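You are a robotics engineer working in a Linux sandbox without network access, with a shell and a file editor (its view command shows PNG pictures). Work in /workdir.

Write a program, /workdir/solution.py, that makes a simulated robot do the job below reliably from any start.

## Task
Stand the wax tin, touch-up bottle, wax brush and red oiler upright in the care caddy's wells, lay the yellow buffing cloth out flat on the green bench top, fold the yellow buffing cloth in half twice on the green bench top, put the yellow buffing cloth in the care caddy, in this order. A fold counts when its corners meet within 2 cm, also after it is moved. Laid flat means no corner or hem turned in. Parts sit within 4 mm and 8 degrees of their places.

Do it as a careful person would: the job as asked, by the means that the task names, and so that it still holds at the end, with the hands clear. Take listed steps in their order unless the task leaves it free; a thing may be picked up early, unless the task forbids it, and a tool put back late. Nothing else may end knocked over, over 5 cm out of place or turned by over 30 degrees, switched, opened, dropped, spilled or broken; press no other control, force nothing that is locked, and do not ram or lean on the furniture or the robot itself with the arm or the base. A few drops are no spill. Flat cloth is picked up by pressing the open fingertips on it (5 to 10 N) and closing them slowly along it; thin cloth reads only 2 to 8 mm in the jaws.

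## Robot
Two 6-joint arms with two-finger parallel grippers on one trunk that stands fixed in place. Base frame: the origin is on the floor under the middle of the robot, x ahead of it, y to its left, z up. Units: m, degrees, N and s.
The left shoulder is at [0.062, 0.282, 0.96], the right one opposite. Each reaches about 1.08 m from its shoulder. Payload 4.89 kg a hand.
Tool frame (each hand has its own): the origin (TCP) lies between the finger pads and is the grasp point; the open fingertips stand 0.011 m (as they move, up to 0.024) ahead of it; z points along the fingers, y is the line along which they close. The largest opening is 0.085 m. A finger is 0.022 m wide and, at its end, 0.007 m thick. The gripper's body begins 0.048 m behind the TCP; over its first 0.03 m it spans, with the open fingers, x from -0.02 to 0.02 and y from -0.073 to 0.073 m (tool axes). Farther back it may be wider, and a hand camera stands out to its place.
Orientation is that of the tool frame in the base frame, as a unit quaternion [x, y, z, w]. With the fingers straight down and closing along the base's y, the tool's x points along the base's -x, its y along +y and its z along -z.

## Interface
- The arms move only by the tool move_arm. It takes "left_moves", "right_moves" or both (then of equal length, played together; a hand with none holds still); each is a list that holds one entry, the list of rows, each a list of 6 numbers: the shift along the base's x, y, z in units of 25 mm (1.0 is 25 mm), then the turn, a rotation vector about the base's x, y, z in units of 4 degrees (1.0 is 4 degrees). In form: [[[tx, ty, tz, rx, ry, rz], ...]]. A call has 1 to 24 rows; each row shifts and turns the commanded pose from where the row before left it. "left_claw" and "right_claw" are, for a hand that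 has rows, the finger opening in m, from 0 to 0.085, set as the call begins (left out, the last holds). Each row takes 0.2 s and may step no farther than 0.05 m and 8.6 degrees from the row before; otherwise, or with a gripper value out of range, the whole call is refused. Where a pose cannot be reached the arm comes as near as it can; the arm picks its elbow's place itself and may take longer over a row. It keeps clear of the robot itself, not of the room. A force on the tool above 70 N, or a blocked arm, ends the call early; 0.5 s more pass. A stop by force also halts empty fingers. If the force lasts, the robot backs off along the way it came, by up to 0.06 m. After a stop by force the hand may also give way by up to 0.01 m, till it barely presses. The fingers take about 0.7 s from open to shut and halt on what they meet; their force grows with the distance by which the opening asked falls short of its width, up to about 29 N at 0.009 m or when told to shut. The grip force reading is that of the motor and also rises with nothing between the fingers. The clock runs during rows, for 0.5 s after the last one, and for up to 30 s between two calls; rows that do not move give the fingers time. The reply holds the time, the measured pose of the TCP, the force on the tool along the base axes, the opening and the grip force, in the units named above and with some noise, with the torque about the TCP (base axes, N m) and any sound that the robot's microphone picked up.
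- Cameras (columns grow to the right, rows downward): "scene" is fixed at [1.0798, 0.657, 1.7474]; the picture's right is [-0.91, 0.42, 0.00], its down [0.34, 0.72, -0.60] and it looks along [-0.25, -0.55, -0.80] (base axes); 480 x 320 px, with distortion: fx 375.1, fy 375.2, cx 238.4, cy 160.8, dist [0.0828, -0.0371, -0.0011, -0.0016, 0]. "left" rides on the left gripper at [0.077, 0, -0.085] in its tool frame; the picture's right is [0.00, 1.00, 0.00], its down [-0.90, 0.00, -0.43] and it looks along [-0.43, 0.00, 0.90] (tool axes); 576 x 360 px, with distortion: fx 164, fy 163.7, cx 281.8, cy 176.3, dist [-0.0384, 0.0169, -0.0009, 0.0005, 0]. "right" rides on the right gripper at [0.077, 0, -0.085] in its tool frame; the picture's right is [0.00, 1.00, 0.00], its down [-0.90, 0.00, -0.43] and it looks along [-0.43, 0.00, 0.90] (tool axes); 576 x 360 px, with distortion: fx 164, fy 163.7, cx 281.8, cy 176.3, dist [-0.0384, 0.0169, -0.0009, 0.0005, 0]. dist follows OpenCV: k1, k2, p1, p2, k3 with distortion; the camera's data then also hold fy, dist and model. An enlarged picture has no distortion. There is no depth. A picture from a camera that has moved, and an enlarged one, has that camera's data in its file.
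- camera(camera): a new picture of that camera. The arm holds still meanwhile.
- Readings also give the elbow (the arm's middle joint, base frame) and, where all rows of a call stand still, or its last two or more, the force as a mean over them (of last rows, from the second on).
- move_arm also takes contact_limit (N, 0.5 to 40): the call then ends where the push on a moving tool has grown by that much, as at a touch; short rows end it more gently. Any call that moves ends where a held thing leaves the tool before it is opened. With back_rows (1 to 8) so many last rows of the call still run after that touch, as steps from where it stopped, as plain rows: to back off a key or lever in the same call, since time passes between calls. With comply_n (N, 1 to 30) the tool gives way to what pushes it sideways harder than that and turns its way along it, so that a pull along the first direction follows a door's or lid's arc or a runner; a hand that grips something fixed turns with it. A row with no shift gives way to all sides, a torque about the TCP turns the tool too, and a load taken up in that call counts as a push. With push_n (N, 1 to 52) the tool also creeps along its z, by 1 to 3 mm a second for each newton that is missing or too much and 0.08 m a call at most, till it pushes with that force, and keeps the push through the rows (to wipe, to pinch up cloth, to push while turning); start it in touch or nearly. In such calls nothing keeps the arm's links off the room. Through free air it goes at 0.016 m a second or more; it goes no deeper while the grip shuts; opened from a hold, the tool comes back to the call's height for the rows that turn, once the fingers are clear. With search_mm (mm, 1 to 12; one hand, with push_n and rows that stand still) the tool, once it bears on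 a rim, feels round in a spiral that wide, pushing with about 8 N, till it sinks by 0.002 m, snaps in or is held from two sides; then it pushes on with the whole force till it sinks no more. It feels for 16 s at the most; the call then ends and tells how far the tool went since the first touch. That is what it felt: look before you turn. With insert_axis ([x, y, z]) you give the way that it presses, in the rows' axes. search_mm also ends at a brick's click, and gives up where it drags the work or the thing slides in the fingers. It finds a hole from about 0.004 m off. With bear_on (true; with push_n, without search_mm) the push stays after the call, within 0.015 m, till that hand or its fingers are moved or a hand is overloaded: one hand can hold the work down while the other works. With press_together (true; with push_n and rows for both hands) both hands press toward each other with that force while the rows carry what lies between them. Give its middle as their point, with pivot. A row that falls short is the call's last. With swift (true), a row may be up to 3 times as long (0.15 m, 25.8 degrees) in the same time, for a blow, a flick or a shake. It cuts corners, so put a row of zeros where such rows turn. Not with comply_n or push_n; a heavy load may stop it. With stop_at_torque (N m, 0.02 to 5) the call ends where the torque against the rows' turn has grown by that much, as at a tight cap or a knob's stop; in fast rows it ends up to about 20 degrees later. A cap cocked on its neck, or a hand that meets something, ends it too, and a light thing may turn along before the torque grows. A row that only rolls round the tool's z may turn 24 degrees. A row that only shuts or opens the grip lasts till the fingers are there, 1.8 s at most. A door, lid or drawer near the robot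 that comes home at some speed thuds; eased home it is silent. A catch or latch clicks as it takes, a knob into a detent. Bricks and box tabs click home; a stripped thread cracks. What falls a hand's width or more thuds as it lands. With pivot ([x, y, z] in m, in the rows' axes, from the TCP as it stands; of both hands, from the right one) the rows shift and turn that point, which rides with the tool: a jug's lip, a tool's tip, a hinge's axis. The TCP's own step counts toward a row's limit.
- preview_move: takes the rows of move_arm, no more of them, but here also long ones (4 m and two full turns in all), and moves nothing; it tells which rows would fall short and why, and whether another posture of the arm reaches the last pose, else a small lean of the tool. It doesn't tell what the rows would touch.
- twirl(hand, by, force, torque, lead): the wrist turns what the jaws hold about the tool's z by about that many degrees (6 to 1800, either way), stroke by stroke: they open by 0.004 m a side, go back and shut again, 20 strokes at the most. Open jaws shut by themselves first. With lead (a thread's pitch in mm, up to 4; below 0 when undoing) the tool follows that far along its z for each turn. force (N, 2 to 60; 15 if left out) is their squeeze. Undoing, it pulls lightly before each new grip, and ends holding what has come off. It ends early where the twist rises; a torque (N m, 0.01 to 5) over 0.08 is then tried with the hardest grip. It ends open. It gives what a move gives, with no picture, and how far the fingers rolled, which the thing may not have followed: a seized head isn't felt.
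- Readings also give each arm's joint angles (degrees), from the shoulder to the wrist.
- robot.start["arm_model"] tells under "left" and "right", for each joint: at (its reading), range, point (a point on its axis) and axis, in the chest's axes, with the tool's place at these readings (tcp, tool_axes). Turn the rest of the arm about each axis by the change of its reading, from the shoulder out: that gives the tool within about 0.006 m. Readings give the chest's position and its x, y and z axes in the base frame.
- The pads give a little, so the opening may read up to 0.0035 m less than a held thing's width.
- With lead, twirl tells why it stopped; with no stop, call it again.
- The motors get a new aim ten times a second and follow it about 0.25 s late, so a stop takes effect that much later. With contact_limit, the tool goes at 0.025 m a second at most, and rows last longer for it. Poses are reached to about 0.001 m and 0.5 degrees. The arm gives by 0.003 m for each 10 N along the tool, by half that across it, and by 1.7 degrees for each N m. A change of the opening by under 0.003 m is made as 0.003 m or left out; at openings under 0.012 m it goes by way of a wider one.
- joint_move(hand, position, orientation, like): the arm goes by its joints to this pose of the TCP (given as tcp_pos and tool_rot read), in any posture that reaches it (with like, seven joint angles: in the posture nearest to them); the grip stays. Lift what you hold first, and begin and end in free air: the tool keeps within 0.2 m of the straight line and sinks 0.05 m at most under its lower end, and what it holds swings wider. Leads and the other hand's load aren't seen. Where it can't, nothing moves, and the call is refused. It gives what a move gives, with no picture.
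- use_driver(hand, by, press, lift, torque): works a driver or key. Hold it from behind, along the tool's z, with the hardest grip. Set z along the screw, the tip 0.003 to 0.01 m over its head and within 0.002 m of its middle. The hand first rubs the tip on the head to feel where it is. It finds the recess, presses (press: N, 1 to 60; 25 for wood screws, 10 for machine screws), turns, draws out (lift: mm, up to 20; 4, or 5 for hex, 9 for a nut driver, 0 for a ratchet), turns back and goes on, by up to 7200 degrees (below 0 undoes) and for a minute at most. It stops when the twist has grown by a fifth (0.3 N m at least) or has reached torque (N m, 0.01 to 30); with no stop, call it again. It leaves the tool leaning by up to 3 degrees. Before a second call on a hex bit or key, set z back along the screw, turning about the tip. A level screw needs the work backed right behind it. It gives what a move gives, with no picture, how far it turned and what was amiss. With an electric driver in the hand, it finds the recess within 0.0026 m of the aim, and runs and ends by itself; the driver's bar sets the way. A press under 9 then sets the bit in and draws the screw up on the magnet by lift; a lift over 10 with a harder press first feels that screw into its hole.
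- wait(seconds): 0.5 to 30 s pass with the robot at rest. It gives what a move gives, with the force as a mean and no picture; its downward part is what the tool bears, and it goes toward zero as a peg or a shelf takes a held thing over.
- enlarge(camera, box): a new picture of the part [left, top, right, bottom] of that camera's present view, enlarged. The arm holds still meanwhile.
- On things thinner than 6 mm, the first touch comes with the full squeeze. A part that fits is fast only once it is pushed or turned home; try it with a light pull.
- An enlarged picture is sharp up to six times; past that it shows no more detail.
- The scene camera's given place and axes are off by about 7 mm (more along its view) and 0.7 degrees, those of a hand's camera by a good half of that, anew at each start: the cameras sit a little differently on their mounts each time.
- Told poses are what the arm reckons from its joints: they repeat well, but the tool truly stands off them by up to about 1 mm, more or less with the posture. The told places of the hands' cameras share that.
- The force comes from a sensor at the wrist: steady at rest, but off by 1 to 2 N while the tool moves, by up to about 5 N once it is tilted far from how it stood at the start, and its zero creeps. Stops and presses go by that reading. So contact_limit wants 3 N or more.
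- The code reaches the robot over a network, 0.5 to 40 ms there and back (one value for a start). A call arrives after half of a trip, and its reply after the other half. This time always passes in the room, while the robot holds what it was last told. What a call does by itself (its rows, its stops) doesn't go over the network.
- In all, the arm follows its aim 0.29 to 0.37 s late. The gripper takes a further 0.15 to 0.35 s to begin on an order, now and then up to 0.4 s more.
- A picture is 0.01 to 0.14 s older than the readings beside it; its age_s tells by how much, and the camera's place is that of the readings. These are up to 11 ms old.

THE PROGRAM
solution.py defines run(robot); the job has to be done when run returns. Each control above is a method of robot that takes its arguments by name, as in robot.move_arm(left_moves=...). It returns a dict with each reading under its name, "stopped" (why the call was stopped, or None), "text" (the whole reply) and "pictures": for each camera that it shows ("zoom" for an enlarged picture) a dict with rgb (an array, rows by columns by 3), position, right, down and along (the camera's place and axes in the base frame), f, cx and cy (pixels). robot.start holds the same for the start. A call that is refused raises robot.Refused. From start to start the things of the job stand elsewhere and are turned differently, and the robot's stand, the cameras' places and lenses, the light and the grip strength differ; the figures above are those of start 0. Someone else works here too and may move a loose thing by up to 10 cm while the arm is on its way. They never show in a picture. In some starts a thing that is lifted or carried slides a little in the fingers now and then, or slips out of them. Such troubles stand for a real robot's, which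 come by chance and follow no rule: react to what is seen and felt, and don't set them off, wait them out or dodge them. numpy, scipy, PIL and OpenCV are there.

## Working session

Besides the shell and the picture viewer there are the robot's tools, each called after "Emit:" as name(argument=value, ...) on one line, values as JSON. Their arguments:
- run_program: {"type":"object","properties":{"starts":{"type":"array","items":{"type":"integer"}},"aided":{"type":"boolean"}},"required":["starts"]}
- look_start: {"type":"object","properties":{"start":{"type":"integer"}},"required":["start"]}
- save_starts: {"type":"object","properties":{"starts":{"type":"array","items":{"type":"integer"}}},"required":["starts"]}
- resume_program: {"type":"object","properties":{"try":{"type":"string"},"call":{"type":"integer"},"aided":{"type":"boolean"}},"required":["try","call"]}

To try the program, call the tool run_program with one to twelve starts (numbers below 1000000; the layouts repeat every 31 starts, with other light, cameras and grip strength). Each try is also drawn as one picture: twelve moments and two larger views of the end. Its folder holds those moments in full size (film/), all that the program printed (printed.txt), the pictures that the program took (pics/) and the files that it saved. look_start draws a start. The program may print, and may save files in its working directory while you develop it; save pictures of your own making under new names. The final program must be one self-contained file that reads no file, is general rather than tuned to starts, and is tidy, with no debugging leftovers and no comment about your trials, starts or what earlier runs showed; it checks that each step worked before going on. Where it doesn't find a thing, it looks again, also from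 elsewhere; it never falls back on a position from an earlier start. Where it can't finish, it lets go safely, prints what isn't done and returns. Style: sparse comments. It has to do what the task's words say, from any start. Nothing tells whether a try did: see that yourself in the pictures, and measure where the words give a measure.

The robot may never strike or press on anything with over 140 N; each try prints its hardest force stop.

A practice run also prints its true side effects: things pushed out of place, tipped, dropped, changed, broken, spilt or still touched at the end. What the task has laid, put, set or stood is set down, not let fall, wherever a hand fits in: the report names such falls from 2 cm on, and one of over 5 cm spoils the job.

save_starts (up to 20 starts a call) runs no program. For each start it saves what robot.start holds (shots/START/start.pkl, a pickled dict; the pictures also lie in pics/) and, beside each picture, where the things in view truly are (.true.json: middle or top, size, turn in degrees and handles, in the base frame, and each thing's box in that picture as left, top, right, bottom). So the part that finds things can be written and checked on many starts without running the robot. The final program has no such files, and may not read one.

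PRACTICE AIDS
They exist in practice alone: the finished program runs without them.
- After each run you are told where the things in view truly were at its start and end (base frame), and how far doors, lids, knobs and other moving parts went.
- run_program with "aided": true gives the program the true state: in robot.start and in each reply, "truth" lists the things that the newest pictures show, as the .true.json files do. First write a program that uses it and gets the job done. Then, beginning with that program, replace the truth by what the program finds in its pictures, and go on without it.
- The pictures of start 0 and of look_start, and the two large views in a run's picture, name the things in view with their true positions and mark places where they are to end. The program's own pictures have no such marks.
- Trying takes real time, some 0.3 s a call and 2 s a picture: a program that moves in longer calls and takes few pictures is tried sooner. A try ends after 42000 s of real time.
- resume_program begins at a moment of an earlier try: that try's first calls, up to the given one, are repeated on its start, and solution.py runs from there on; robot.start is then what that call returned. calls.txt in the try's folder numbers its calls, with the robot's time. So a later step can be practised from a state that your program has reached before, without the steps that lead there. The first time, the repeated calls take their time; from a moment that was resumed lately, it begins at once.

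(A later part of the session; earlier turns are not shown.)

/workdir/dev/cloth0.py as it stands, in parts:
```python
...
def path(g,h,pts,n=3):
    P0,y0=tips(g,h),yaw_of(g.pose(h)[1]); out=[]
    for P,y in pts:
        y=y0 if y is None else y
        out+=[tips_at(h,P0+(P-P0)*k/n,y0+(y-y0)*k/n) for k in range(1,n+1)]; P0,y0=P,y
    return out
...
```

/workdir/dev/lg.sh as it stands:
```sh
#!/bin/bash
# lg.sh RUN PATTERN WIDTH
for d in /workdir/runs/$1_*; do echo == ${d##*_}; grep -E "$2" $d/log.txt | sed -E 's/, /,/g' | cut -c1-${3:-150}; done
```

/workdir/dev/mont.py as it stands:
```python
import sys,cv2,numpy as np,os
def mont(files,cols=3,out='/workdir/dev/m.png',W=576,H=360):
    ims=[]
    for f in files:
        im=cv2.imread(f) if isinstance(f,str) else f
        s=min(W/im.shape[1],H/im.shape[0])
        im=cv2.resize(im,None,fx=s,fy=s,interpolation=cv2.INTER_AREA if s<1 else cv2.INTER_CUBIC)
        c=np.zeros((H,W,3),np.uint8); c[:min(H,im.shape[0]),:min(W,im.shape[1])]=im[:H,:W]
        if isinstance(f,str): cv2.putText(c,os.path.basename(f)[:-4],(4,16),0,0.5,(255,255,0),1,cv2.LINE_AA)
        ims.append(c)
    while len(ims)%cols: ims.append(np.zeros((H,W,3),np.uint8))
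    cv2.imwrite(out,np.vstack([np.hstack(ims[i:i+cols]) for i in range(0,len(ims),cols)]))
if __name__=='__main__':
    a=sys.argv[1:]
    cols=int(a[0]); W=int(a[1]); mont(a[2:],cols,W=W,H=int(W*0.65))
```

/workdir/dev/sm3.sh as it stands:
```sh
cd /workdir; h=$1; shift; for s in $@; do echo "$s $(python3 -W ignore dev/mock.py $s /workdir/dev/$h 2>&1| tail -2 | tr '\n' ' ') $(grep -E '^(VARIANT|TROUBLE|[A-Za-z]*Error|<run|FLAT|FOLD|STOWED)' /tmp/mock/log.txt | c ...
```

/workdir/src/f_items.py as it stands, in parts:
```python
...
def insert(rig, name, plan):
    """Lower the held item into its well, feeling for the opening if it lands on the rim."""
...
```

Emit:
run_program(starts=[32,34,35,37,39,41,43,44,45,46,48,49], aided=true)

```text
start 32: the program ran to its end; ended at 475 s after 315 calls; force stops 0; side effects: none; picture: runs/015_start32/film.png
truly, at the start (base frame, m): care caddy middle [0.899, -0.243, 0.753], turned -41.0 degrees; small wax tin middle [0.706, 0.372, 0.76], turned -111.0 degrees; touch-up bottle middle [0.931, 0.128, 0.783], turned -175.0 degrees; wax brush middle [0.674, 0.093, 0.782], turned -123.0 degrees; red oiler middle [0.726, 0.442, 0.782], turned -68.0 degrees; yellow buffing cloth middle [0.917, 0.307, 0.764], its own corners [[0.859, 0.296, 0.741], [0.928, 0.248, 0.741], [0.883, 0.258, 0.755], [0.86, 0.393, 0.741]], 16% lying open; green bench top top [0.92, -0.025, 0.74], turned -90.0 degrees; care caddy top [0.874, -0.271, 0.746], turned -41.0 degrees; model drawer middle [0.704, 0.645, 0.765], turned -93.0 degrees; bed slat middle [0.89, 0.588, 0.753], turned -90.0 degrees
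truly, at the end (base frame, m): care caddy middle [0.895, -0.244, 0.753], turned -41.0 degrees; small wax tin middle [0.912, -0.112, 0.766], turned -142.0 degrees; touch-up bottle middle [0.962, -0.155, 0.789], turned 138.0 degrees; wax brush middle [1.003, -0.19, 0.788], turned -164.0 degrees; red oiler middle [1.036, -0.22, 0.788], turned -81.0 degrees; yellow buffing cloth middle [0.835, 0.197, 0.749], its own corners [[0.806, 0.421, 0.75], [0.797, 0.184, 0.75], [0.821, -0.008, 0.752], [0.814, 0.206, 0.741]], 27% lying open; green bench top top [0.92, -0.025, 0.74], turned -90.0 degrees; care caddy top [0.87, -0.272, 0.746], turned -41.0 degrees

start 34: the program ran to its end; ended at 358 s after 234 calls; force stops 0; side effects: none; picture: runs/015_start34/film.png
truly, at the start (base frame, m): care caddy middle [0.815, -0.25, 0.753], turned -145.0 degrees; small wax tin middle [0.67, 0.159, 0.76], turned -170.0 degrees; touch-up bottle middle [0.708, 0.278, 0.783], turned 1.0 degrees; wax brush middle [0.761, 0.132, 0.782], turned 140.0 degrees; red oiler middle [0.625, -0.032, 0.782], turned -84.0 degrees; yellow buffing cloth middle [0.904, 0.194, 0.765], its own corners [[0.852, 0.199, 0.741], [0.899, 0.082, 0.743], [0.844, 0.18, 0.766], [0.879, 0.253, 0.741]], 16% lying open; green bench top top [0.92, -0.125, 0.74], turned -90.0 degrees; care caddy top [0.793, -0.219, 0.746], turned -145.0 degrees; model drawer middle [0.704, 0.545, 0.765], turned -93.0 degrees; bed slat middle [0.89, 0.488, 0.753], turned -90.0 degrees; bed slat middle [0.89, 0.529, 0.753], turned -90.0 degrees
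truly, at the end (base frame, m): care caddy middle [0.815, -0.25, 0.753], turned -145.0 degrees; small wax tin middle [0.941, -0.298, 0.766], turned -175.0 degrees; touch-up bottle middle [0.885, -0.336, 0.789], turned -32.0 degrees; wax brush middle [0.84, -0.366, 0.788], turned 134.0 degrees; red oiler middle [0.804, -0.392, 0.788], turned -85.0 degrees; yellow buffing cloth middle [0.769, 0.245, 0.752], its own corners [[0.813, 0.299, 0.751], [0.697, 0.244, 0.741], [0.794, 0.047, 0.781], [0.824, 0.284, 0.741]], 30% lying open; green bench top top [0.92, -0.125, 0.74], turned -90.0 degrees; care caddy top [0.793, -0.219, 0.746], turned -145.0 degrees; bed slat middle [0.89, 0.488, 0.753], turned -90.0 degrees; bed slat middle [0.89, 0.529, 0.753], turned -90.0 degrees

start 35: the program ran to its end; ended at 391 s after 279 calls; force stops 0; side effects: none; picture: runs/015_start35/film.png
truly, at the start (base frame, m): care caddy middle [0.907, -0.239, 0.753], turned 84.0 degrees; small wax tin middle [0.866, 0.035, 0.76], turned -78.0 degrees; touch-up bottle middle [0.736, 0.057, 0.783], turned -45.0 degrees; wax brush middle [0.808, -0.069, 0.782], turned -64.0 degrees; red oiler middle [0.703, 0.128, 0.782], turned -77.0 degrees; yellow buffing cloth middle [0.917, 0.207, 0.766], its own corners [[0.867, 0.202, 0.741], [0.934, 0.11, 0.741], [0.868, 0.174, 0.769], [0.876, 0.253, 0.741]], 16% lying open; green bench top top [0.92, -0.125, 0.74], turned -90.0 degrees; care caddy top [0.945, -0.243, 0.746], turned 84.0 degrees; model drawer middle [0.704, 0.546, 0.765], turned -93.0 degrees; bed slat middle [0.89, 0.488, 0.753], turned -90.0 degrees
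truly, at the end (base frame, m): care caddy middle [0.907, -0.239, 0.753], turned 84.0 degrees; small wax tin middle [0.789, -0.301, 0.766], turned -90.0 degrees; touch-up bottle middle [0.796, -0.235, 0.789], turned -47.0 degrees; wax brush middle [0.802, -0.183, 0.788], turned -32.0 degrees; red oiler middle [0.806, -0.137, 0.788], turned -47.0 degrees; yellow buffing cloth middle [0.805, 0.136, 0.75], its own corners [[0.811, 0.166, 0.741], [0.848, -0.013, 0.741], [0.828, 0.123, 0.741], [0.816, 0.331, 0.741]], 44% lying open; green bench top top [0.92, -0.125, 0.74], turned -90.0 degrees; care caddy top [0.945, -0.243, 0.746], turned 84.0 degrees; bed slat middle [0.89, 0.488, 0.753], turned -90.0 degrees

start 37: the program ran to its end; ended at 334 s after 207 calls; force stops 0; side effects: none; picture: runs/015_start37/film.png
truly, at the start (base frame, m): care caddy middle [0.856, -0.24, 0.753], turned 152.0 degrees; small wax tin middle [0.75, 0.026, 0.76], turned -52.0 degrees; touch-up bottle middle [0.649, -0.04, 0.783], turned 78.0 degrees; wax brush middle [0.717, 0.256, 0.782], turned 127.0 degrees; red oiler middle [0.712, 0.106, 0.782], turned -29.0 degrees; yellow buffing cloth middle [0.918, 0.22, 0.761], its own corners [[0.855, 0.235, 0.741], [0.872, 0.13, 0.741], [0.864, 0.193, 0.782], [0.98, 0.361, 0.741]], 18% lying open; green bench top top [0.92, -0.125, 0.74], turned -90.0 degrees; care caddy top [0.873, -0.206, 0.746], turned 152.0 degrees; model drawer middle [0.704, 0.545, 0.765], turned -93.0 degrees; bed slat middle [0.89, 0.488, 0.753], turned -90.0 degrees
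truly, at the end (base frame, m): care caddy middle [0.856, -0.24, 0.753], turned 152.0 degrees; small wax tin middle [0.871, -0.373, 0.766], turned -52.0 degrees; touch-up bottle middle [0.811, -0.34, 0.789], turned 72.0 degrees; wax brush middle [0.764, -0.315, 0.788], turned 86.0 degrees; red oiler middle [0.723, -0.294, 0.788], turned -29.0 degrees; yellow buffing cloth middle [0.886, -0.253, 0.764], its own corners [[0.862, -0.151, 0.747], [0.848, -0.175, 0.747], [0.792, -0.252, 0.747], [0.894, -0.243, 0.75]], 23% lying open; green bench top top [0.92, -0.125, 0.74], turned -90.0 degrees; care caddy top [0.873, -0.206, 0.746], turned 152.0 degrees; model drawer middle [0.704, 0.545, 0.765], turned -93.0 degrees; model drawer middle [0.704, 0.675, 0.765], turned -88.0 degrees

start 39: the program ran to its end; ended at 395 s after 254 calls; force stops 0; side effects: none; picture: runs/015_start39/film.png
truly, at the start (base frame, m): care caddy middle [0.904, -0.382, 0.753], turned -30.0 degrees; small wax tin middle [0.738, 0.075, 0.76], turned -47.0 degrees; touch-up bottle middle [0.687, -0.059, 0.783], turned -9.0 degrees; wax brush middle [0.745, 0.168, 0.782], turned 21.0 degrees; red oiler middle [0.765, 0.29, 0.782], turned -106.0 degrees; yellow buffing cloth middle [0.925, 0.155, 0.763], its own corners [[0.876, 0.126, 0.741], [0.973, 0.063, 0.741], [0.899, 0.127, 0.797], [0.869, 0.274, 0.741]], 20% lying open; green bench top top [0.92, -0.125, 0.74], turned -90.0 degrees; care caddy top [0.886, -0.415, 0.746], turned -30.0 degrees; model drawer middle [0.704, 0.546, 0.765], turned -93.0 degrees; model drawer middle [0.704, 0.675, 0.765], turned -88.0 degrees
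truly, at the end (base frame, m): care caddy middle [0.9, -0.381, 0.753], turned -30.0 degrees; small wax tin middle [0.892, -0.249, 0.766], turned -72.0 degrees; touch-up bottle middle [0.949, -0.282, 0.789], turned -19.0 degrees; wax brush middle [0.994, -0.307, 0.788], turned 10.0 degrees; red oiler middle [1.033, -0.331, 0.788], turned -156.0 degrees; yellow buffing cloth middle [0.801, 0.113, 0.741], its own corners [[0.968, 0.278, 0.741], [0.937, -0.035, 0.741], [0.638, -0.055, 0.743], [0.647, 0.264, 0.741]], 100% lying open; green bench top top [0.92, -0.125, 0.74], turned -90.0 degrees; care caddy top [0.881, -0.413, 0.746], turned -30.0 degrees

start 41: the program ran to its end; ended at 414 s after 251 calls; force stops 0; side effects: none; picture: runs/015_start41/film.png
truly, at the start (base frame, m): care caddy middle [0.831, -0.372, 0.753], turned -36.0 degrees; small wax tin middle [0.846, 0.018, 0.76], turned -49.0 degrees; touch-up bottle middle [0.757, 0.028, 0.783], turned -37.0 degrees; wax brush middle [0.759, 0.363, 0.782], turned -8.0 degrees; red oiler middle [0.767, 0.174, 0.782], turned -37.0 degrees; yellow buffing cloth middle [0.907, 0.193, 0.765], its own corners [[0.851, 0.197, 0.741], [0.902, 0.104, 0.741], [0.864, 0.191, 0.786], [0.911, 0.332, 0.745]], 17% lying open; green bench top top [0.92, -0.125, 0.74], turned -90.0 degrees; care caddy top [0.808, -0.402, 0.746], turned -36.0 degrees; model drawer middle [0.704, 0.545, 0.765], turned -93.0 degrees; bed slat middle [0.89, 0.488, 0.753], turned -90.0 degrees; bed slat middle [0.89, 0.529, 0.753], turned -90.0 degrees
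truly, at the end (base frame, m): care caddy middle [0.831, -0.372, 0.753], turned -36.0 degrees; small wax tin middle [0.836, -0.24, 0.766], turned -20.0 degrees; touch-up bottle middle [0.889, -0.278, 0.789], turned -50.0 degrees; wax brush middle [0.933, -0.31, 0.788], turned -17.0 degrees; red oiler middle [0.97, -0.336, 0.788], turned -62.0 degrees; yellow buffing cloth middle [0.852, -0.29, 0.78], its own corners [[0.772, -0.247, 0.769], [0.771, -0.392, 0.747], [0.877, -0.359, 0.747], [0.876, -0.119, 0.746]], 31% lying open; green bench top top [0.92, -0.125, 0.74], turned -90.0 degrees; care caddy top [0.809, -0.402, 0.746], turned -36.0 degrees; model drawer middle [0.704, 0.545, 0.765], turned -93.0 degrees; model drawer middle [0.704, 0.675, 0.765], turned -88.0 degrees

start 43: the program ran to its end; ended at 360 s after 248 calls; force stops 0; side effects: none; picture: runs/015_start43/film.png
truly, at the start (base frame, m): care caddy middle [0.832, -0.276, 0.753], turned 90.0 degrees; small wax tin middle [0.759, 0.349, 0.76], turned 11.0 degrees; touch-up bottle middle [0.695, 0.1, 0.783], turned 85.0 degrees; wax brush middle [0.646, 0.299, 0.782], turned -101.0 degrees; red oiler middle [0.856, 0.054, 0.782], turned -167.0 degrees; yellow buffing cloth middle [0.909, 0.189, 0.762], its own corners [[0.855, 0.174, 0.741], [0.949, 0.091, 0.741], [0.87, 0.139, 0.778], [0.866, 0.309, 0.741]], 18% lying open; green bench top top [0.92, -0.125, 0.74], turned -90.0 degrees; care caddy top [0.87, -0.276, 0.746], turned 90.0 degrees; model drawer middle [0.704, 0.545, 0.765], turned -93.0 degrees
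truly, at the end (base frame, m): care caddy middle [0.832, -0.276, 0.753], turned 90.0 degrees; small wax tin middle [0.723, -0.351, 0.766], turned -35.0 degrees; touch-up bottle middle [0.722, -0.283, 0.789], turned 115.0 degrees; wax brush middle [0.722, -0.231, 0.788], turned -79.0 degrees; red oiler middle [0.722, -0.185, 0.788], turned -131.0 degrees; yellow buffing cloth middle [0.821, 0.115, 0.751], its own corners [[0.74, 0.094, 0.742], [0.821, -0.101, 0.744], [0.891, 0.123, 0.741], [0.816, 0.311, 0.741]], 40% lying open; green bench top top [0.92, -0.125, 0.74], turned -90.0 degrees; care caddy top [0.87, -0.276, 0.746], turned 90.0 degrees

start 44: the program ran to its end; ended at 370 s after 255 calls; force stops 0; side effects: none; picture: runs/015_start44/film.png
truly, at the start (base frame, m): care caddy middle [0.817, -0.195, 0.753], turned 131.0 degrees; small wax tin middle [0.734, 0.128, 0.76], turned -34.0 degrees; touch-up bottle middle [0.721, 0.038, 0.783], turned -175.0 degrees; wax brush middle [0.851, 0.054, 0.782], turned 114.0 degrees; red oiler middle [0.763, 0.254, 0.782], turned 47.0 degrees; yellow buffing cloth middle [0.91, 0.214, 0.763], its own corners [[0.853, 0.205, 0.741], [0.927, 0.114, 0.744], [0.871, 0.176, 0.781], [0.887, 0.331, 0.742]], 17% lying open; green bench top top [0.92, -0.125, 0.74], turned -90.0 degrees; care caddy top [0.846, -0.17, 0.746], turned 131.0 degrees; model drawer middle [0.704, 0.546, 0.765], turned -93.0 degrees
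truly, at the end (base frame, m): care caddy middle [0.817, -0.195, 0.753], turned 131.0 degrees; small wax tin middle [0.783, -0.324, 0.766], turned -66.0 degrees; touch-up bottle middle [0.738, -0.273, 0.789], turned 160.0 degrees; wax brush middle [0.705, -0.234, 0.788], turned 86.0 degrees; red oiler middle [0.674, -0.199, 0.788], turned -11.0 degrees; yellow buffing cloth middle [0.905, 0.191, 0.747], its own corners [[0.882, 0.349, 0.741], [0.777, 0.269, 0.741], [0.94, 0.032, 0.748], [0.982, 0.067, 0.741]], 38% lying open; green bench top top [0.92, -0.125, 0.74], turned -90.0 degrees; care caddy top [0.846, -0.17, 0.746], turned 131.0 degrees; bed slat middle [0.89, 0.488, 0.753], turned -90.0 degrees; bed slat middle [0.89, 0.529, 0.753], turned -90.0 degrees

start 45: the program ran to its end; ended at 386 s after 262 calls; force stops 0; side effects: none; picture: runs/015_start45/film.png
truly, at the start (base frame, m): care caddy middle [0.832, -0.354, 0.753], turned -119.0 degrees; small wax tin middle [0.792, -0.115, 0.76], turned -56.0 degrees; touch-up bottle middle [0.699, -0.078, 0.783], turned -128.0 degrees; wax brush middle [0.782, 0.05, 0.782], turned 86.0 degrees; red oiler middle [0.786, 0.26, 0.782], turned 74.0 degrees; yellow buffing cloth middle [0.918, 0.18, 0.764], its own corners [[0.876, 0.187, 0.741], [0.917, 0.08, 0.741], [0.866, 0.148, 0.766], [0.898, 0.266, 0.744]], 15% lying open; green bench top top [0.92, -0.125, 0.74], turned -90.0 degrees; care caddy top [0.799, -0.336, 0.746], turned -119.0 degrees
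truly, at the end (base frame, m): care caddy middle [0.832, -0.354, 0.753], turned -119.0 degrees; small wax tin middle [0.965, -0.342, 0.766], turned -66.0 degrees; touch-up bottle middle [0.932, -0.4, 0.789], turned -113.0 degrees; wax brush middle [0.906, -0.447, 0.788], turned 102.0 degrees; red oiler middle [0.885, -0.487, 0.788], turned 34.0 degrees; yellow buffing cloth middle [0.825, 0.106, 0.747], its own corners [[0.812, 0.329, 0.741], [0.851, 0.108, 0.741], [0.799, -0.098, 0.766], [0.791, 0.116, 0.741]], 34% lying open; green bench top top [0.92, -0.125, 0.74], turned -90.0 degrees; care caddy top [0.799, -0.336, 0.746], turned -119.0 degrees

start 46: the program ran to its end; ended at 460 s after 323 calls; force stops 0; side effects: none; picture: runs/015_start46/film.png
truly, at the start (base frame, m): care caddy middle [0.861, -0.429, 0.753], turned -37.0 degrees; small wax tin middle [0.86, -0.17, 0.76], turned 70.0 degrees; touch-up bottle middle [0.76, 0.156, 0.783], turned -45.0 degrees; wax brush middle [0.7, -0.121, 0.782], turned 146.0 degrees; red oiler middle [0.665, 0.299, 0.782], turned 167.0 degrees; yellow buffing cloth middle [0.936, 0.175, 0.765], its own corners [[0.895, 0.17, 0.741], [0.932, 0.072, 0.741], [0.884, 0.139, 0.762], [0.913, 0.256, 0.741]], 16% lying open; green bench top top [0.92, -0.125, 0.74], turned -90.0 degrees; care caddy top [0.838, -0.459, 0.746], turned -37.0 degrees; model drawer middle [0.704, 0.545, 0.765], turned -93.0 degrees; bed slat middle [0.89, 0.488, 0.753], turned -90.0 degrees
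truly, at the end (base frame, m): care caddy middle [0.861, -0.429, 0.753], turned -37.0 degrees; small wax tin middle [0.867, -0.297, 0.766], turned 62.0 degrees; touch-up bottle middle [0.921, -0.337, 0.789], turned -60.0 degrees; wax brush middle [0.963, -0.369, 0.788], turned 137.0 degrees; red oiler middle [1.001, -0.396, 0.788], turned 117.0 degrees; yellow buffing cloth middle [0.823, 0.103, 0.752], its own corners [[0.824, 0.142, 0.741], [0.81, 0.303, 0.748], [0.801, 0.057, 0.744], [0.843, -0.047, 0.741]], 35% lying open; green bench top top [0.92, -0.125, 0.74], turned -90.0 degrees; care caddy top [0.838, -0.459, 0.746], turned -37.0 degrees

start 48: the program ran to its end; ended at 343 s after 212 calls; force stops 0; side effects: none; picture: runs/015_start48/film.png
truly, at the start (base frame, m): care caddy middle [0.89, -0.252, 0.753], turned -89.0 degrees; small wax tin middle [0.648, -0.071, 0.76], turned -40.0 degrees; touch-up bottle middle [0.825, -0.062, 0.783], turned -91.0 degrees; wax brush middle [0.746, -0.075, 0.782], turned -94.0 degrees; red oiler middle [0.685, 0.309, 0.782], turned -77.0 degrees; yellow buffing cloth middle [0.904, 0.139, 0.762], its own corners [[0.872, 0.147, 0.741], [0.926, 0.049, 0.741], [0.868, 0.122, 0.756], [0.864, 0.209, 0.746]], 17% lying open; green bench top top [0.92, -0.125, 0.74], turned -90.0 degrees; care caddy top [0.852, -0.252, 0.746], turned -89.0 degrees; model drawer middle [0.704, 0.546, 0.765], turned -93.0 degrees; bed slat middle [0.89, 0.488, 0.753], turned -90.0 degrees; bed slat middle [0.89, 0.529, 0.753], turned -90.0 degrees; bed slat middle [0.89, 0.57, 0.753], turned -90.0 degrees; slat rest middle [0.89, 0.59, 0.745], turned -90.0 degrees
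truly, at the end (base frame, m): care caddy middle [0.89, -0.252, 0.753], turned -89.0 degrees; small wax tin middle [0.999, -0.176, 0.766], turned -43.0 degrees; touch-up bottle middle [1.0, -0.242, 0.789], turned -54.0 degrees; wax brush middle [1.0, -0.295, 0.788], turned -61.0 degrees; red oiler middle [1.002, -0.34, 0.788], turned -71.0 degrees; yellow buffing cloth middle [0.825, 0.099, 0.75], its own corners [[0.833, 0.081, 0.741], [0.813, 0.324, 0.756], [0.9, 0.094, 0.782], [0.831, -0.066, 0.741]], 44% lying open; green bench top top [0.92, -0.125, 0.74], turned -90.0 degrees; care caddy top [0.852, -0.253, 0.746], turned -89.0 degrees

start 49: the program ran to its end; ended at 397 s after 273 calls; force stops 0; side effects: none; picture: runs/015_start49/film.png
truly, at the start (base frame, m): care caddy middle [0.847, -0.395, 0.753], turned 133.0 degrees; small wax tin middle [0.88, -0.025, 0.76], turned 170.0 degrees; touch-up bottle middle [0.705, -0.035, 0.783], turned 72.0 degrees; wax brush middle [0.679, 0.321, 0.782], turned 65.0 degrees; red oiler middle [0.746, 0.161, 0.782], turned -6.0 degrees; yellow buffing cloth middle [0.823, 0.239, 0.763], its own corners [[0.752, 0.214, 0.741], [0.835, 0.15, 0.741], [0.823, 0.174, 0.778], [0.805, 0.37, 0.741]], 19% lying open; green bench top top [0.92, -0.125, 0.74], turned -90.0 degrees; care caddy top [0.875, -0.369, 0.746], turned 133.0 degrees
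truly, at the end (base frame, m): care caddy middle [0.847, -0.395, 0.753], turned 133.0 degrees; small wax tin middle [0.818, -0.525, 0.766], turned 165.0 degrees; touch-up bottle middle [0.771, -0.475, 0.789], turned 46.0 degrees; wax brush middle [0.737, -0.438, 0.788], turned -1.0 degrees; red oiler middle [0.705, -0.404, 0.788], turned -48.0 degrees; yellow buffing cloth middle [0.828, 0.105, 0.749], its own corners [[0.725, 0.119, 0.741], [0.775, -0.073, 0.741], [0.837, 0.091, 0.742], [0.805, 0.308, 0.741]], 47% lying open; green bench top top [0.92, -0.125, 0.74], turned -90.0 degrees; care caddy top [0.875, -0.369, 0.746], turned 133.0 degrees
```

```bash
cd /workdir
bash dev/lg.sh 015 "VARIANT|ROUND|taut|WINGS|TROUBLE|FLAT|FOLD|STOWED|Trouble:|real" 170 | sed -E 's/ call [0-9]+//; s/ uneven [0-9.]+//; s/flaws \[[^]]*\]//; s/area [0-9.]+//; s/pairs/p/; s/^ +//' | awk '/^(==|ROUND|FLAT)/{printf "\n"} {printf "%s | ",$0}' | cut -c1-200
```

```text
== start32 | VARIANT 2 3 | 
ROUND 0 open 0.16   p [] | taut 0.218 0.0029 0.0029 | 
ROUND 1 open 0.6   p [(3.9,[3,-9]),(4.0,[3,-9]),(6.8,[3,1])] | taut 0.402 0.0029 0.0029 | WINGS [[62,7],[36,13],[28,16],[17,18],[16,20]] low 0.107 | 
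ROUND 2 open 0.42   p [(10.2,[3,-9]),(13.4,[3,2]),(15.3,[2,-9])] | taut 0.400 0.0031 0.0024 | WINGS [[108,-29],[104,-38],[101,-46],[101,-54],[91,-61]] low 0.107 | 
ROUND 3 open 0.46   p [(5.8,[0,-9]),(8.8,[3,0])] | taut 0.286 0.0029 0.0019 | 
ROUND 4 open 0.98   p [(4.9,[2,-9]),(5.6,[2,-9]),(8.1,[-9,0])] | taut 0.394 0.0019 0.0036 | WINGS [[-7,17],[4,20],[11,21],[12,22],[11,24]] low 0.120 | 
ROUND 5 open 0.27   p [(7.2,[0,-9]),(9.5,[0,-9]),(11.6,[-9,-9])] | real 1472 | 
== start34 | VARIANT 0 3 | 
ROUND 0 open 0.16   p [(10.8,[-9,1]),(11.5,[-9,1]),(15.4,[-9,-9])] | taut 0.381 0.0042 0.0023 | WINGS [[57,17],[44,20],[45,19],[47,21],[57,25]] low 0.111 | 
ROUND 1 open 0.38   p [(11.7,[-9,3])] | taut 0.417 0.0023 0.0023 | WINGS [[117,-9],[109,-17],[109,-17],[88,-13],[73,-13]] low 0.112 | 
ROUND 2 open 0.46   p [(6.6,[0,-9]),(8.3,[0,1])] | taut 0.276 0.0015 0.0042 | 
ROUND 3 open 0.95   p [(7.3,[-9,2]),(7.6,[0,-9]),(9.8,[0,-9])] | TROUBLE the corner is not where it was | 
ROUND 4 open 0.3   p [(8.3,[-9,-9]),(9.1,[-9,-9]),(14.7,[-9,-9])] | TROUBLE the corner is not where it was | 
ROUND 5 open 0.3   p [(8.6,[-9,-9]),(9.3,[-9,-9]),(14.7,[-9,-9])] | real 1172 | 
== start35 | VARIANT 0 0 | 
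ROUND 0 open 0.16   p [] | taut 0.334 0.0023 0.0029 | WINGS [[94,24],[84,28],[94,32],[99,37],[103,42]] low 0.112 | 
ROUND 1 open 0.39   p [(5.9,[1,2]),(7.1,[1,-9])] | taut 0.257 0.0023 0.0029 | 
ROUND 2 open 0.53   p [(6.1,[0,3]),(7.1,[0,-9]),(9.6,[0,2])] | TROUBLE the cloth is not in the left hand | 
ROUND 3 open 0.18   p [] | taut 0.378 0.0017 0.0029 | WINGS [[-77,0],[-24,-7],[-18,-6],[-7,-2],[-9,1]] low 0.114 | 
ROUND 4 open 0.47   p [] | taut 0.342 0.0032 0.0023 | WINGS [[-55,-39],[-41,-42],[-33,-41],[-11,-37],[-4,-27]] low 0.108 | 
ROUND 5 open 0.44   p [(10.9,[3,1])] | real 1429 | 
== start37 | VARIANT 2 0 | 
ROUND 0 open 0.18   p [(9.1,[-9,-9]),(10.2,[3,-9]),(13.1,[-9,0])] | taut 0.385 0.0037 0.0023 | WINGS [[76,16],[74,15],[79,18],[81,20],[81,26]] low 0.109 | 
ROUND 1 open 0.31   p [(8.5,[2,1]),(10.8,[2,-9]),(11.3,[-9,1])] | taut 0.290 0.0021 0.0032 | 
ROUND 2 open 0.97   p [(1.2,[3,0]),(3.7,[2,1]),(11.1,[-9,1])] | 
FLAT 152 | FOLD1 172 | FOLD2 192 | STOWED | real 1080 | 
== start39 | VARIANT 1 1 | 
ROUND 0 open 0.2   p [(13.1,[-9,-9]),(13.9,[3,-9])] | taut 0.364 0.0032 0.0029 | WINGS [[76,11],[55,7],[66,-1],[85,0],[101,4]] low 0.099 | 
ROUND 1 open 0.36   p [(6.2,[-9,0]),(11.9,[-9,-9])] | taut 0.258 0.0017 0.0029 | 
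ROUND 2 open 0.38   p [(3.5,[3,2]),(6.7,[-9,2]),(7.0,[-9,3])] | taut 0.262 0.0023 0.002 | 
ROUND 3 open 0.8   p [(4.7,[0,-9]),(5.4,[0,1]),(10.3,[3,2])] | taut 0.291 0.0017 0.0032 | 
ROUND 4 open 0.96   p [(1.1,[3,2]),(7.0,[0,-9])] | taut 0.294 0.0023 0.0017 | 
ROUND 5 open 1.0   p [(5.4,[-9,2]),(6.7,[3,2]),(7.4,[0,-9])] | real 1183 | 
== start41 | VARIANT 2 1 | TROUBLE stopped in row 9 (right hand): the held thing left the tool; the commanded pose is now the measured one | TROUBLE the wax tin does not go into its well | 
ROUND 0 open 0.17   p [(8.4,[3,-9]),(9.4,[-9,-9]),(11.4,[-9,-9])] | taut 0.418 0.002 0.0023 | WINGS [[107,-7],[112,-18],[127,-18],[153,-15],[165,-9]] low 0.102 | 
ROUND 1 open 0.39   p [(4.1,[0,1]),(6.4,[2,1]),(9.5,[3,2])] | taut 0.293 0.0016 0.0023 | 
ROUND 2 open 0.98   p [(2.7,[3,2]),(3.0,[0,1])] | 
FLAT 196 | FOLD1 216 | FOLD2 236 | STOWED | real 1086 | 
== start43 | VARIANT 0 3 | 
ROUND 0 open 0.18   p [(9.3,[-9,1]),(10.5,[3,1])] | taut 0.375 0.0024 0.0027 | WINGS [[42,25],[29,39],[21,43],[17,45],[-1,48]] low 0.107 | 
ROUND 1 open 0.3   p [(13.0,[-9,1]),(14.5,[-9,-9]),(16.5,[2,1])] | taut 0.369 0.0031 0.0027 | WINGS [[86,6],[96,6],[80,5],[68,1],[51,-5]] low 0.120 | 
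ROUND 2 open 0.35   p [(8.4,[1,2]),(8.5,[1,-9]),(13.2,[-9,-9])] | TROUBLE the corner is not where it was | 
ROUND 3 open 0.35   p [(10.1,[-9,-9]),(11.3,[1,2]),(11.8,[-9,-9])] | TROUBLE the corner is not where it was | 
ROUND 4 open 0.35   p [(9.8,[-9,-9]),(11.8,[-9,2]),(11.9,[-9,-9])] | taut 0.407 0.0031 0.0024 | WINGS [[107,-11],[106,-2],[109,4],[110,8],[105,14]] low 0.113 | 
ROUND 5 open 0.4   p [(7.2,[-9,1]),(7.3,[-9,-9]),(10.3,[3,0])] | real 1207 | 
== start44 | VARIANT 1 3 | 
ROUND 0 open 0.17   p [(10.6,[3,-9]),(11.6,[-9,-9]),(12.7,[3,-9])] | taut 0.324 0.0032 0.0032 | WINGS [[39,9],[39,-1],[41,-2],[47,1],[59,8]] low 0.120 | 
ROUND 1 open 0.29   p [(4.5,[0,1])] | taut 0.285 0.0016 0.0028 | 
ROUND 2 open 0.8   p [(5.0,[3,2]),(5.4,[-9,2]),(6.7,[-9,1])] | TROUBLE stopped in row 2 (right hand): the held thing left the tool; the commanded pose is now the measured one | 
ROUND 3 open 0.67   p [(4.8,[-9,1]),(8.3,[3,1])] | taut 0.412 0.0023 0.0028 | WINGS [[12,20],[7,33],[7,33],[10,32],[14,33]] low 0.129 | 
ROUND 4 open 0.31   p [(9.5,[-9,-9]),(11.9,[-9,-9]),(15.2,[-9,-9])] | taut 0.293 0.0032 0.0028 | 
ROUND 5 open 0.38   p [(3.5,[-9,-9]),(4.5,[1,-9]),(6.9,[-9,1])] | real 1311 | 
== start45 | VARIANT 1 1 | TROUBLE stopped in row 9 (right hand): the held thing left the tool; the commanded pose is now the measured one | 
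ROUND 0 open 0.15   p [(20.6,[-9,-9]),(21.2,[-9,-9]),(27.1,[-9,-9])] | TROUBLE the arms would meet at [0.82 0.14 0.87] | 
ROUND 1 open 0.14   p [] | TROUBLE stopped in row 4 (left hand): the held thing left the tool; the commanded pose is now the measured one | 
ROUND 2 open 0.19   p [] | taut 0.257 0.0048 0.004 | 
ROUND 3 open 0.28   p [(3.9,[0,2]),(5.3,[0,-9]),(6.7,[-9,-9])] | taut 0.430 0.0017 0.0107 | WINGS [[-4,2],[-5,-12],[-5,-16],[-4,-19],[-2,-21]] low 0.095 | 
ROUND 4 open 0.35   p [(11.3,[2,-9]),(17.0,[2,-9])] | taut 0.426 0.0107 0.0021 | WINGS [[-24,16],[-46,15],[-54,12],[-55,9],[-60,7]] low 0.090 | 
ROUND 5 open 0.34   p [(7.1,[-9,-9]),(9.7,[-9,-9]),(9.8,[0,-9])] | real 1251 | 
== start46 | VARIANT 1 2 | 
ROUND 0 open 0.16   p [(10.1,[-9,-9]),(10.7,[-9,-9]),(11.0,[-9,-9])] | taut 0.213 0.0041 0.0024 | 
ROUND 1 open 0.21   p [(6.9,[1,-9]),(7.0,[1,-9]),(8.7,[1,-9])] | taut 0.386 0.0027 0.0035 | WINGS [[-58,17],[-8,27],[23,28],[28,30],[27,35]] low 0.068 | 
ROUND 2 open 0.32   p [(10.6,[-9,-9]),(12.0,[-9,3])] | taut 0.350 0.0051 0.0032 | WINGS [[-20,78],[13,96],[21,101],[31,99],[36,88]] low 0.115 | 
ROUND 3 open 0.45   p [(6.1,[-9,-9])] | taut 0.412 0.0032 0.0027 | WINGS [[-72,13],[-24,12],[-18,15],[4,18],[7,24]] low 0.118 | 
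ROUND 4 open 0.58   p [(7.8,[-9,-9]),(9.1,[-9,-9])] | taut 0.379 0.0032 0.0019 | WINGS [[-21,71],[-15,77],[-9,76],[-7,76],[-7,76]] low 0.107 | 
ROUND 5 open 0.35   p [(8.7,[-9,-9]),(10.0,[-9,-9]),(13.0,[-9,-9])] | real 1759 | 
== start48 | VARIANT 1 0 | 
ROUND 0 open 0.17   p [(18.3,[-9,-9])] | TROUBLE the corner is not where it was | 
ROUND 1 open 0.17   p [(18.5,[-9,-9])] | taut 0.222 0.0044 0.0044 | TROUBLE stopped in row 13 (right hand): the held thing left the tool; the commanded pose is now the measured one | 
ROUND 2 open 0.1   p [] | taut 0.241 0.0027 0.0032 | 
ROUND 3 open 0.24   p [(7.8,[-9,-9]),(8.3,[-9,-9]),(8.4,[1,-9])] | taut 0.392 0.0024 0.0036 | WINGS [[-11,-4],[-42,-11],[-57,-23],[-64,-40],[-61,-57]] low 0.140 | 
ROUND 4 open 0.44   p [(8.8,[2,-9]),(9.7,[1,2]),(11.3,[2,-9])] | TROUBLE the corner is not where it was | 
ROUND 5 open 0.44   p [(8.3,[2,-9]),(9.2,[1,2]),(11.0,[2,-9])] | real 1253 | 
== start49 | VARIANT 0 3 | 
ROUND 0 open 0.19   p [(10.9,[-9,-9]),(11.0,[3,-9]),(11.5,[-9,-9])] | taut 0.343 0.0035 0.0029 | WINGS [[12,33],[-7,64],[-15,67],[-19,66],[-22,62]] low 0.105 | 
ROUND 1 open 0.33   p [(11.1,[-9,-9]),(11.1,[-9,-9]),(11.2,[-9,1])] | taut 0.419 0.0026 0.0032 | WINGS [[120,-9],[112,-8],[117,-11],[118,-15],[115,-18]] low 0.104 | 
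ROUND 2 open 0.39   p [(5.7,[2,3]),(8.6,[-9,2]),(8.8,[0,3])] | taut 0.266 0.0016 0.0029 | 
ROUND 3 open 0.9   p [(5.5,[1,0]),(6.7,[2,3])] | TROUBLE the cloth is not in the right hand | 
ROUND 4 open 0.19   p [(10.0,[3,-9])] | taut 0.395 0.0026 0.0032 | WINGS [[93,-22],[98,-22],[88,-24],[78,-27],[68,-28]] low 0.102 | 
ROUND 5 open 0.47   p [(7.2,[0,-9])] | real 1277 | 
```

```bash
cd /workdir; for s in 37 41; do echo == $s; sed -n '/^FLAT/,$p' runs/015_start$s/log.txt | sed -E 's/, /,/g' | cut -c1-150; done; python3 dev/mont.py 9 190 $(for s in 32 34 35 37 39 41 43 44 49; do ls runs/015_start$s/v*survey.jpg | head -6; done)
```

```text
== 37
FLAT 152
   pinch left 0.0023 lean 0 z 0.7419 F 7.4 right 0.0039 lean 0 z 0.7416 F 7.0
   cloth [[669,5,4],[952,36,10],[937,359,1],[646,340,1]] 0.89 top 17 t=237/666
   cloth [[536,1,5],[568,13,10],[551,332,4],[540,333,3]] 0.1 top 169 t=242/697
   cloth [[640,3,5],[646,10,1],[625,339,1],[620,338,2]] 0.5 top 19 t=245/722
   cloth [[633,5,5],[639,12,1],[618,334,1],[612,333,2]] 0.51 top 8 t=258/752
FOLD1 172
   shape [171. 335. 169. 341.] blunt 6 skew 1 area 0.525
   pinch left 0.0069 lean 6 z 0.7426 F 5.5 right 0.0048 lean 18 z 0.7446 F 7.4
   cloth [[634,21,5],[638,28,1],[618,316,1],[614,315,2]] 0.46 top 20 t=280/830
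   cloth [[638,-43,5],[644,-29,5],[639,-27,4],[631,-19,11]] 0.06 top 171 t=285/866
   cloth [[631,37,2],[638,40,1],[635,46,1],[628,88,1]] 0.25 top 25 t=289/894
   cloth [[626,37,2],[633,40,1],[631,45,1],[626,88,1]] 0.27 top 21 t=300/927
FOLD2 192
   shape [170. 172. 169. 169.] blunt 8 skew 9 area 0.265
   pinch right 0.0028 lean 0 z 0.7446 F 6.8
   cloth [[914,-347,234],[896,-339,226],[795,-252,7],[910,-254,10]] 0.2 top 247 t=323/1033
   cloth [[862,-151,7],[848,-175,7],[792,-252,7],[894,-243,10]] 0.23 top 74 t=331/1078
STOWED
real 1080
== 41
FLAT 196
   pinch left 0.0029 lean 0 z 0.7421 F 7.3 right 0.0029 lean 0 z 0.7416 F 6.3
   cloth [[659,278,18],[647,-52,3],[940,-58,1],[947,279,1]] 0.91 top 18 t=319/685
   cloth [[531,281,7],[522,-42,8],[550,-45,1],[547,288,4]] 0.1 top 169 t=324/715
   cloth [[632,282,12],[621,-48,7],[621,-50,1],[635,287,5]] 0.49 top 19 t=328/741
   cloth [[623,280,12],[615,-45,6],[615,-46,1],[626,284,5]] 0.51 top 12 t=339/765
FOLD1 216
   shape [338. 168. 333. 168.] blunt 4 skew 4 area 0.514
   pinch left 0.0029 lean 24 z 0.7465 F 8.2 right 0.0056 lean 0 z 0.7421 F 6.8
   cloth [[623,262,12],[623,-32,3],[624,-39,1],[629,271,5]] 0.46 top 23 t=360/851
   cloth [[617,-59,7],[613,-91,9],[672,-91,1],[670,-18,2]] 0.11 top 171 t=364/882
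   cloth [[621,25,1],[627,-10,8],[695,-54,26],[679,2,1]] 0.26 top 37 t=369/915
   cloth [[620,22,1],[628,-16,1],[693,-60,3],[678,0,1]] 0.28 top 33 t=380/942
FOLD2 236
   shape [184. 189. 179. 170.] blunt 27 skew 15 area 0.286
   pinch right 0.0029 lean 0 z 0.7432 F 6.4
   cloth [[789,-261,36],[949,-366,225],[880,-376,7],[849,-103,7]] 0.34 top 246 t=403/1041
   cloth [[772,-247,29],[771,-392,7],[877,-359,7],[876,-119,6]] 0.31 top 99 t=411/1085
STOWED
real 1086
```

View /workdir/dev/m.png

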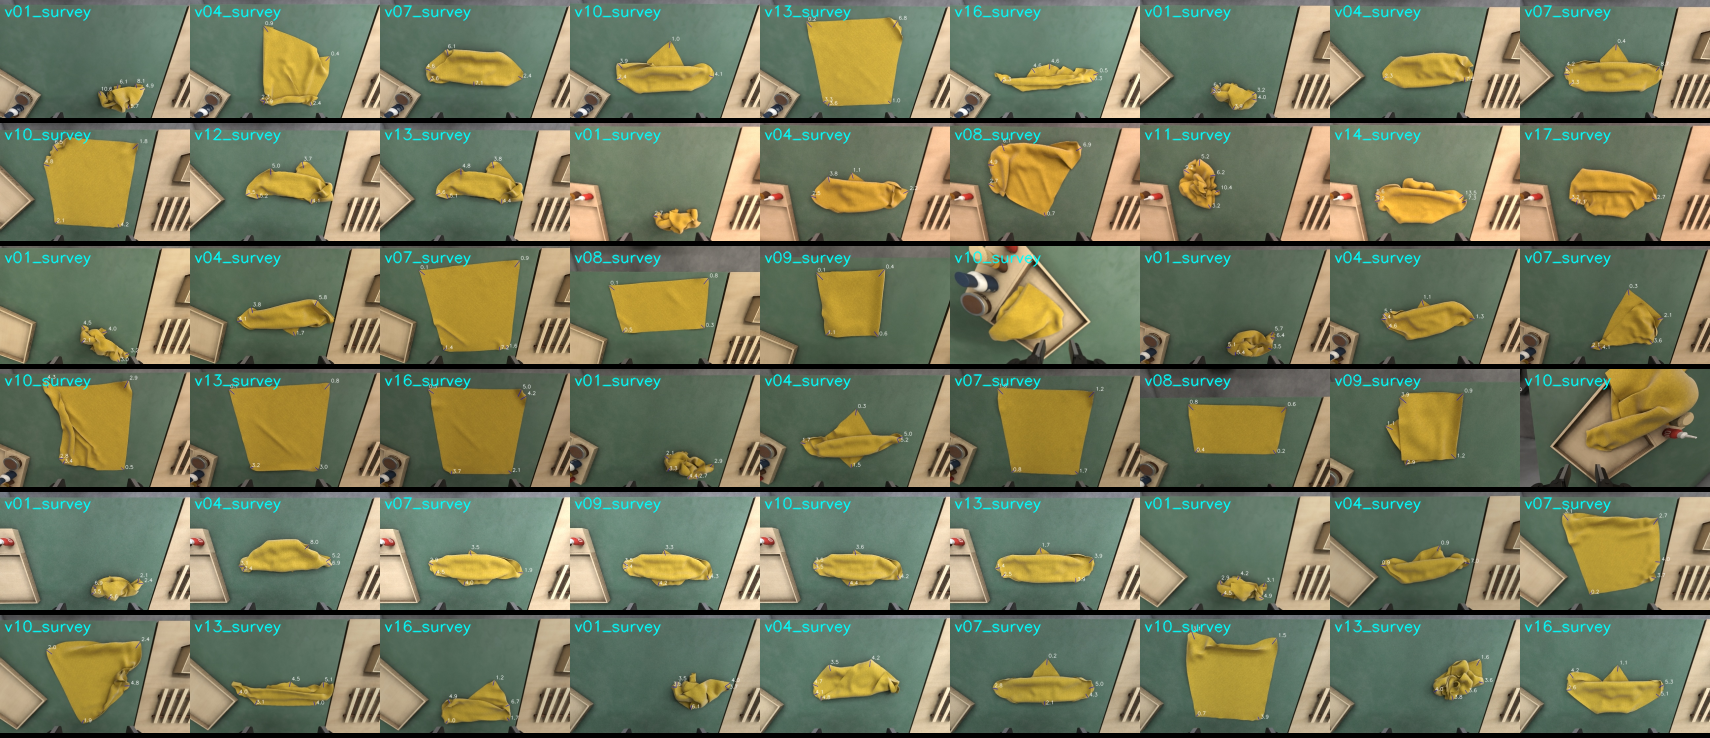

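```bash
cd /workdir
python3 dev/mont.py 4 430 runs/015_start{32/v13,34/v10,37/v07,39/v13,39/v16,41/v07,49/v10,44/v07}_survey.jpg; for s in 32 34 37 39 41 49 44; do echo == $s; grep -E -B9 "ROUND.*open (0.[89]|1.0)" runs/015_start$s/log.txt | grep -E "cloth|shape|pinch right" | sed -E 's/, /,/g; s/ top.*//; s/^ +//' | cut -c1-100 | tail -9; done
```

```text
== 32
pinch right 0.0024 lean 3 z 0.7418 F 6.3
cloth [[886,55,359],[884,70,40],[952,347,52],[894,345,341]] 0.13
cloth [[659,61,30],[953,61,1],[955,376,4],[657,341,6]] 0.97
cloth [[640,44,16],[953,61,1],[955,376,4],[649,346,1]] 0.98
shape [333. 329. 333. 332.] blunt 26 skew 10 area 1.002
== 34
pinch right 0.0042 lean 0 z 0.7403 F 7.1
cloth [[896,334,345],[889,61,339],[924,-14,80],[907,294,31]] 0.14
cloth [[659,331,10],[652,63,5],[939,2,1],[951,325,1]] 0.93
cloth [[634,337,14],[651,56,1],[939,2,1],[950,325,1]] 0.95
shape [321. 327. 335. 336.] blunt 41 skew 12 area 0.975
== 37
pinch right 0.0032 lean 0 z 0.7413 F 7.0
cloth [[611,22,84],[698,52,356],[697,338,339],[678,332,48]] 0.18
cloth [[648,4,4],[930,52,22],[934,337,3],[627,336,1]] 0.93
cloth [[651,5,4],[959,38,9],[956,350,1],[626,337,1]] 0.97
shape [327. 329. 339. 338.] blunt 12 skew 5 area 1.013
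== 39
cloth [[697,255,339],[685,-47,339],[682,-84,71],[688,244,51]] 0.15
cloth [[934,252,4],[922,-45,2],[639,-77,6],[622,257,1]] 0.94
cloth [[949,270,1],[922,-45,2],[639,-77,6],[622,257,1]] 0.96
shape [318. 330. 324. 339.] blunt 12 skew 12 area 0.986
pinch right 0.0017 lean 0 z 0.7424 F 2.5
cloth [[931,310,60],[890,-6,39],[902,-51,356],[895,258,342]] 0.14
cloth [[967,278,1],[937,-35,1],[671,-48,18],[657,255,5]] 0.98
cloth [[968,278,1],[937,-35,1],[638,-55,3],[647,264,1]] 1.0
shape [335. 336. 331. 334.] blunt 19 skew 6 area 1.017
== 41
pinch right 0.0023 lean 0 z 0.7414 F 6.7
cloth [[893,259,362],[891,-41,358],[921,-73,78],[904,255,51]] 0.17
cloth [[659,257,29],[660,-37,24],[957,-56,1],[964,275,1]] 0.96
cloth [[640,273,19],[628,-49,1],[955,-56,1],[964,276,1]] 0.98
shape [333. 336. 327. 325.] blunt 10 skew 15 area 1.001
== 49
pinch right 0.0058 lean 0 z 0.7420 F 7.5
cloth [[943,-76,82],[896,235,59],[895,244,340],[893,-21,337]] 0.11
cloth [[949,-79,2],[962,243,1],[659,242,4],[656,-17,3]] 0.88
cloth [[949,-79,2],[960,242,1],[643,254,1],[633,-42,1]] 0.9
shape [323. 301. 332. 305.] blunt 17 skew 12 area 0.915
== 44
pinch right 0.0028 lean 0 z 0.7415 F 6.9
cloth [[886,334,267],[890,50,347],[944,74,93],[886,375,144]] 0.17
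cloth [[686,334,1],[658,54,14],[946,75,1],[861,375,1]] 0.78
cloth [[687,330,1],[637,23,1],[949,72,1],[860,375,7]] 0.8
shape [329. 316. 226. 350.] blunt 17 skew 45 area 0.824
```

View /workdir/dev/m.png

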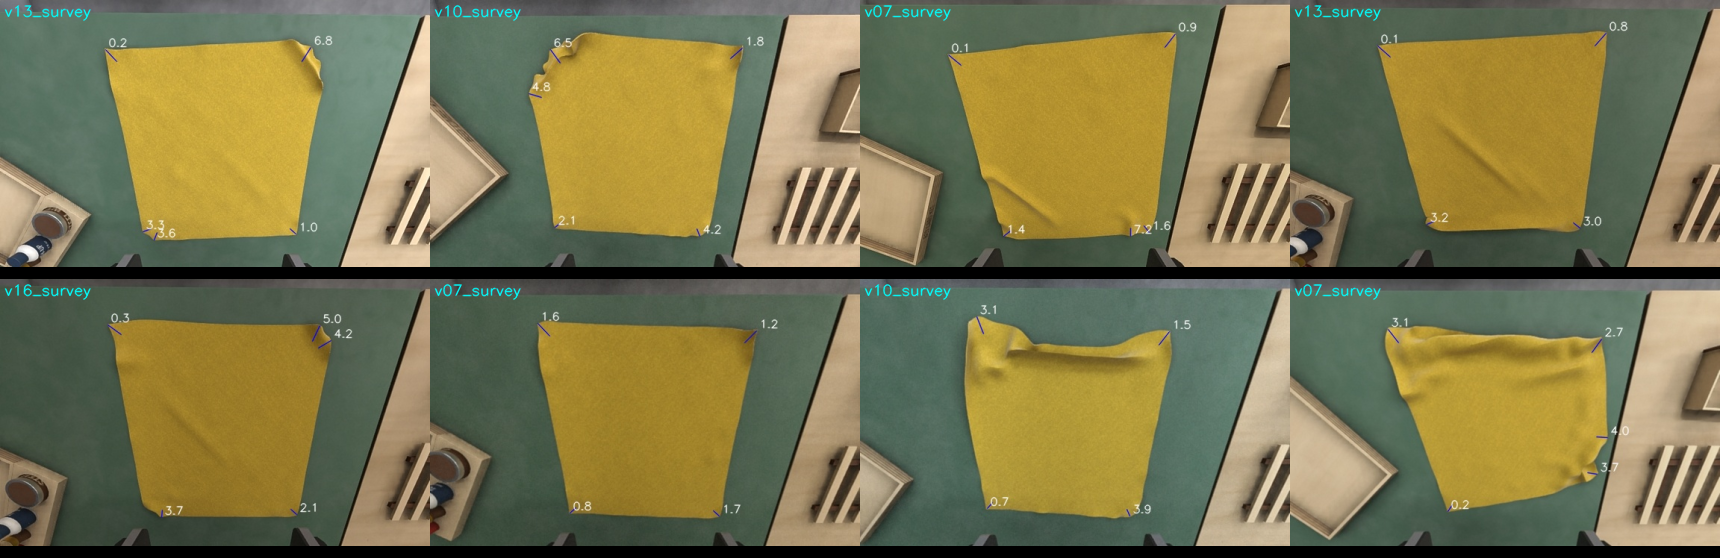

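```bash
cd /workdir; python3 - <<'E'
import cv2,numpy as np,glob,json,sys
sys.path.insert(0,'.')
import re
def crop(run,v,pts):
    im=cv2.imread(f'runs/{run}/{v}_survey.jpg'); h,w=im.shape[:2]; out=[]
    for x,y in pts:
        x=int(x*w/430); y=int(y*w/430); c=cv2.copyMakeBorder(im,50,50,50,50,0)[y+5:y+95,x+5:x+95]; out.append(cv2.resize(c,(200,200),interpolation=cv2.INTER_CUBIC))
    return out
A=crop('015_start32','v13',[(305,60),(152,228)])+crop('015_start34','v10',[(125,62)])+crop('015_start37','v07',[(150,228),(280,228)])+crop('015_start39','v13',[(145,220)])+crop('015_start39','v16',[(155,228),(320,55)])
B=[cv2.resize(cv2.imread(f),(200,200)) for s in (39,49) for f in sorted(glob.glob(f'runs/015_start{s}/v*_[lr]*.jpg'))[-8:]]
cv2.imwrite('dev/m.png',np.vstack([np.hstack(A),np.hstack(B[:8]),np.hstack(B[8:])]))
E
```

```text
(no output)
```

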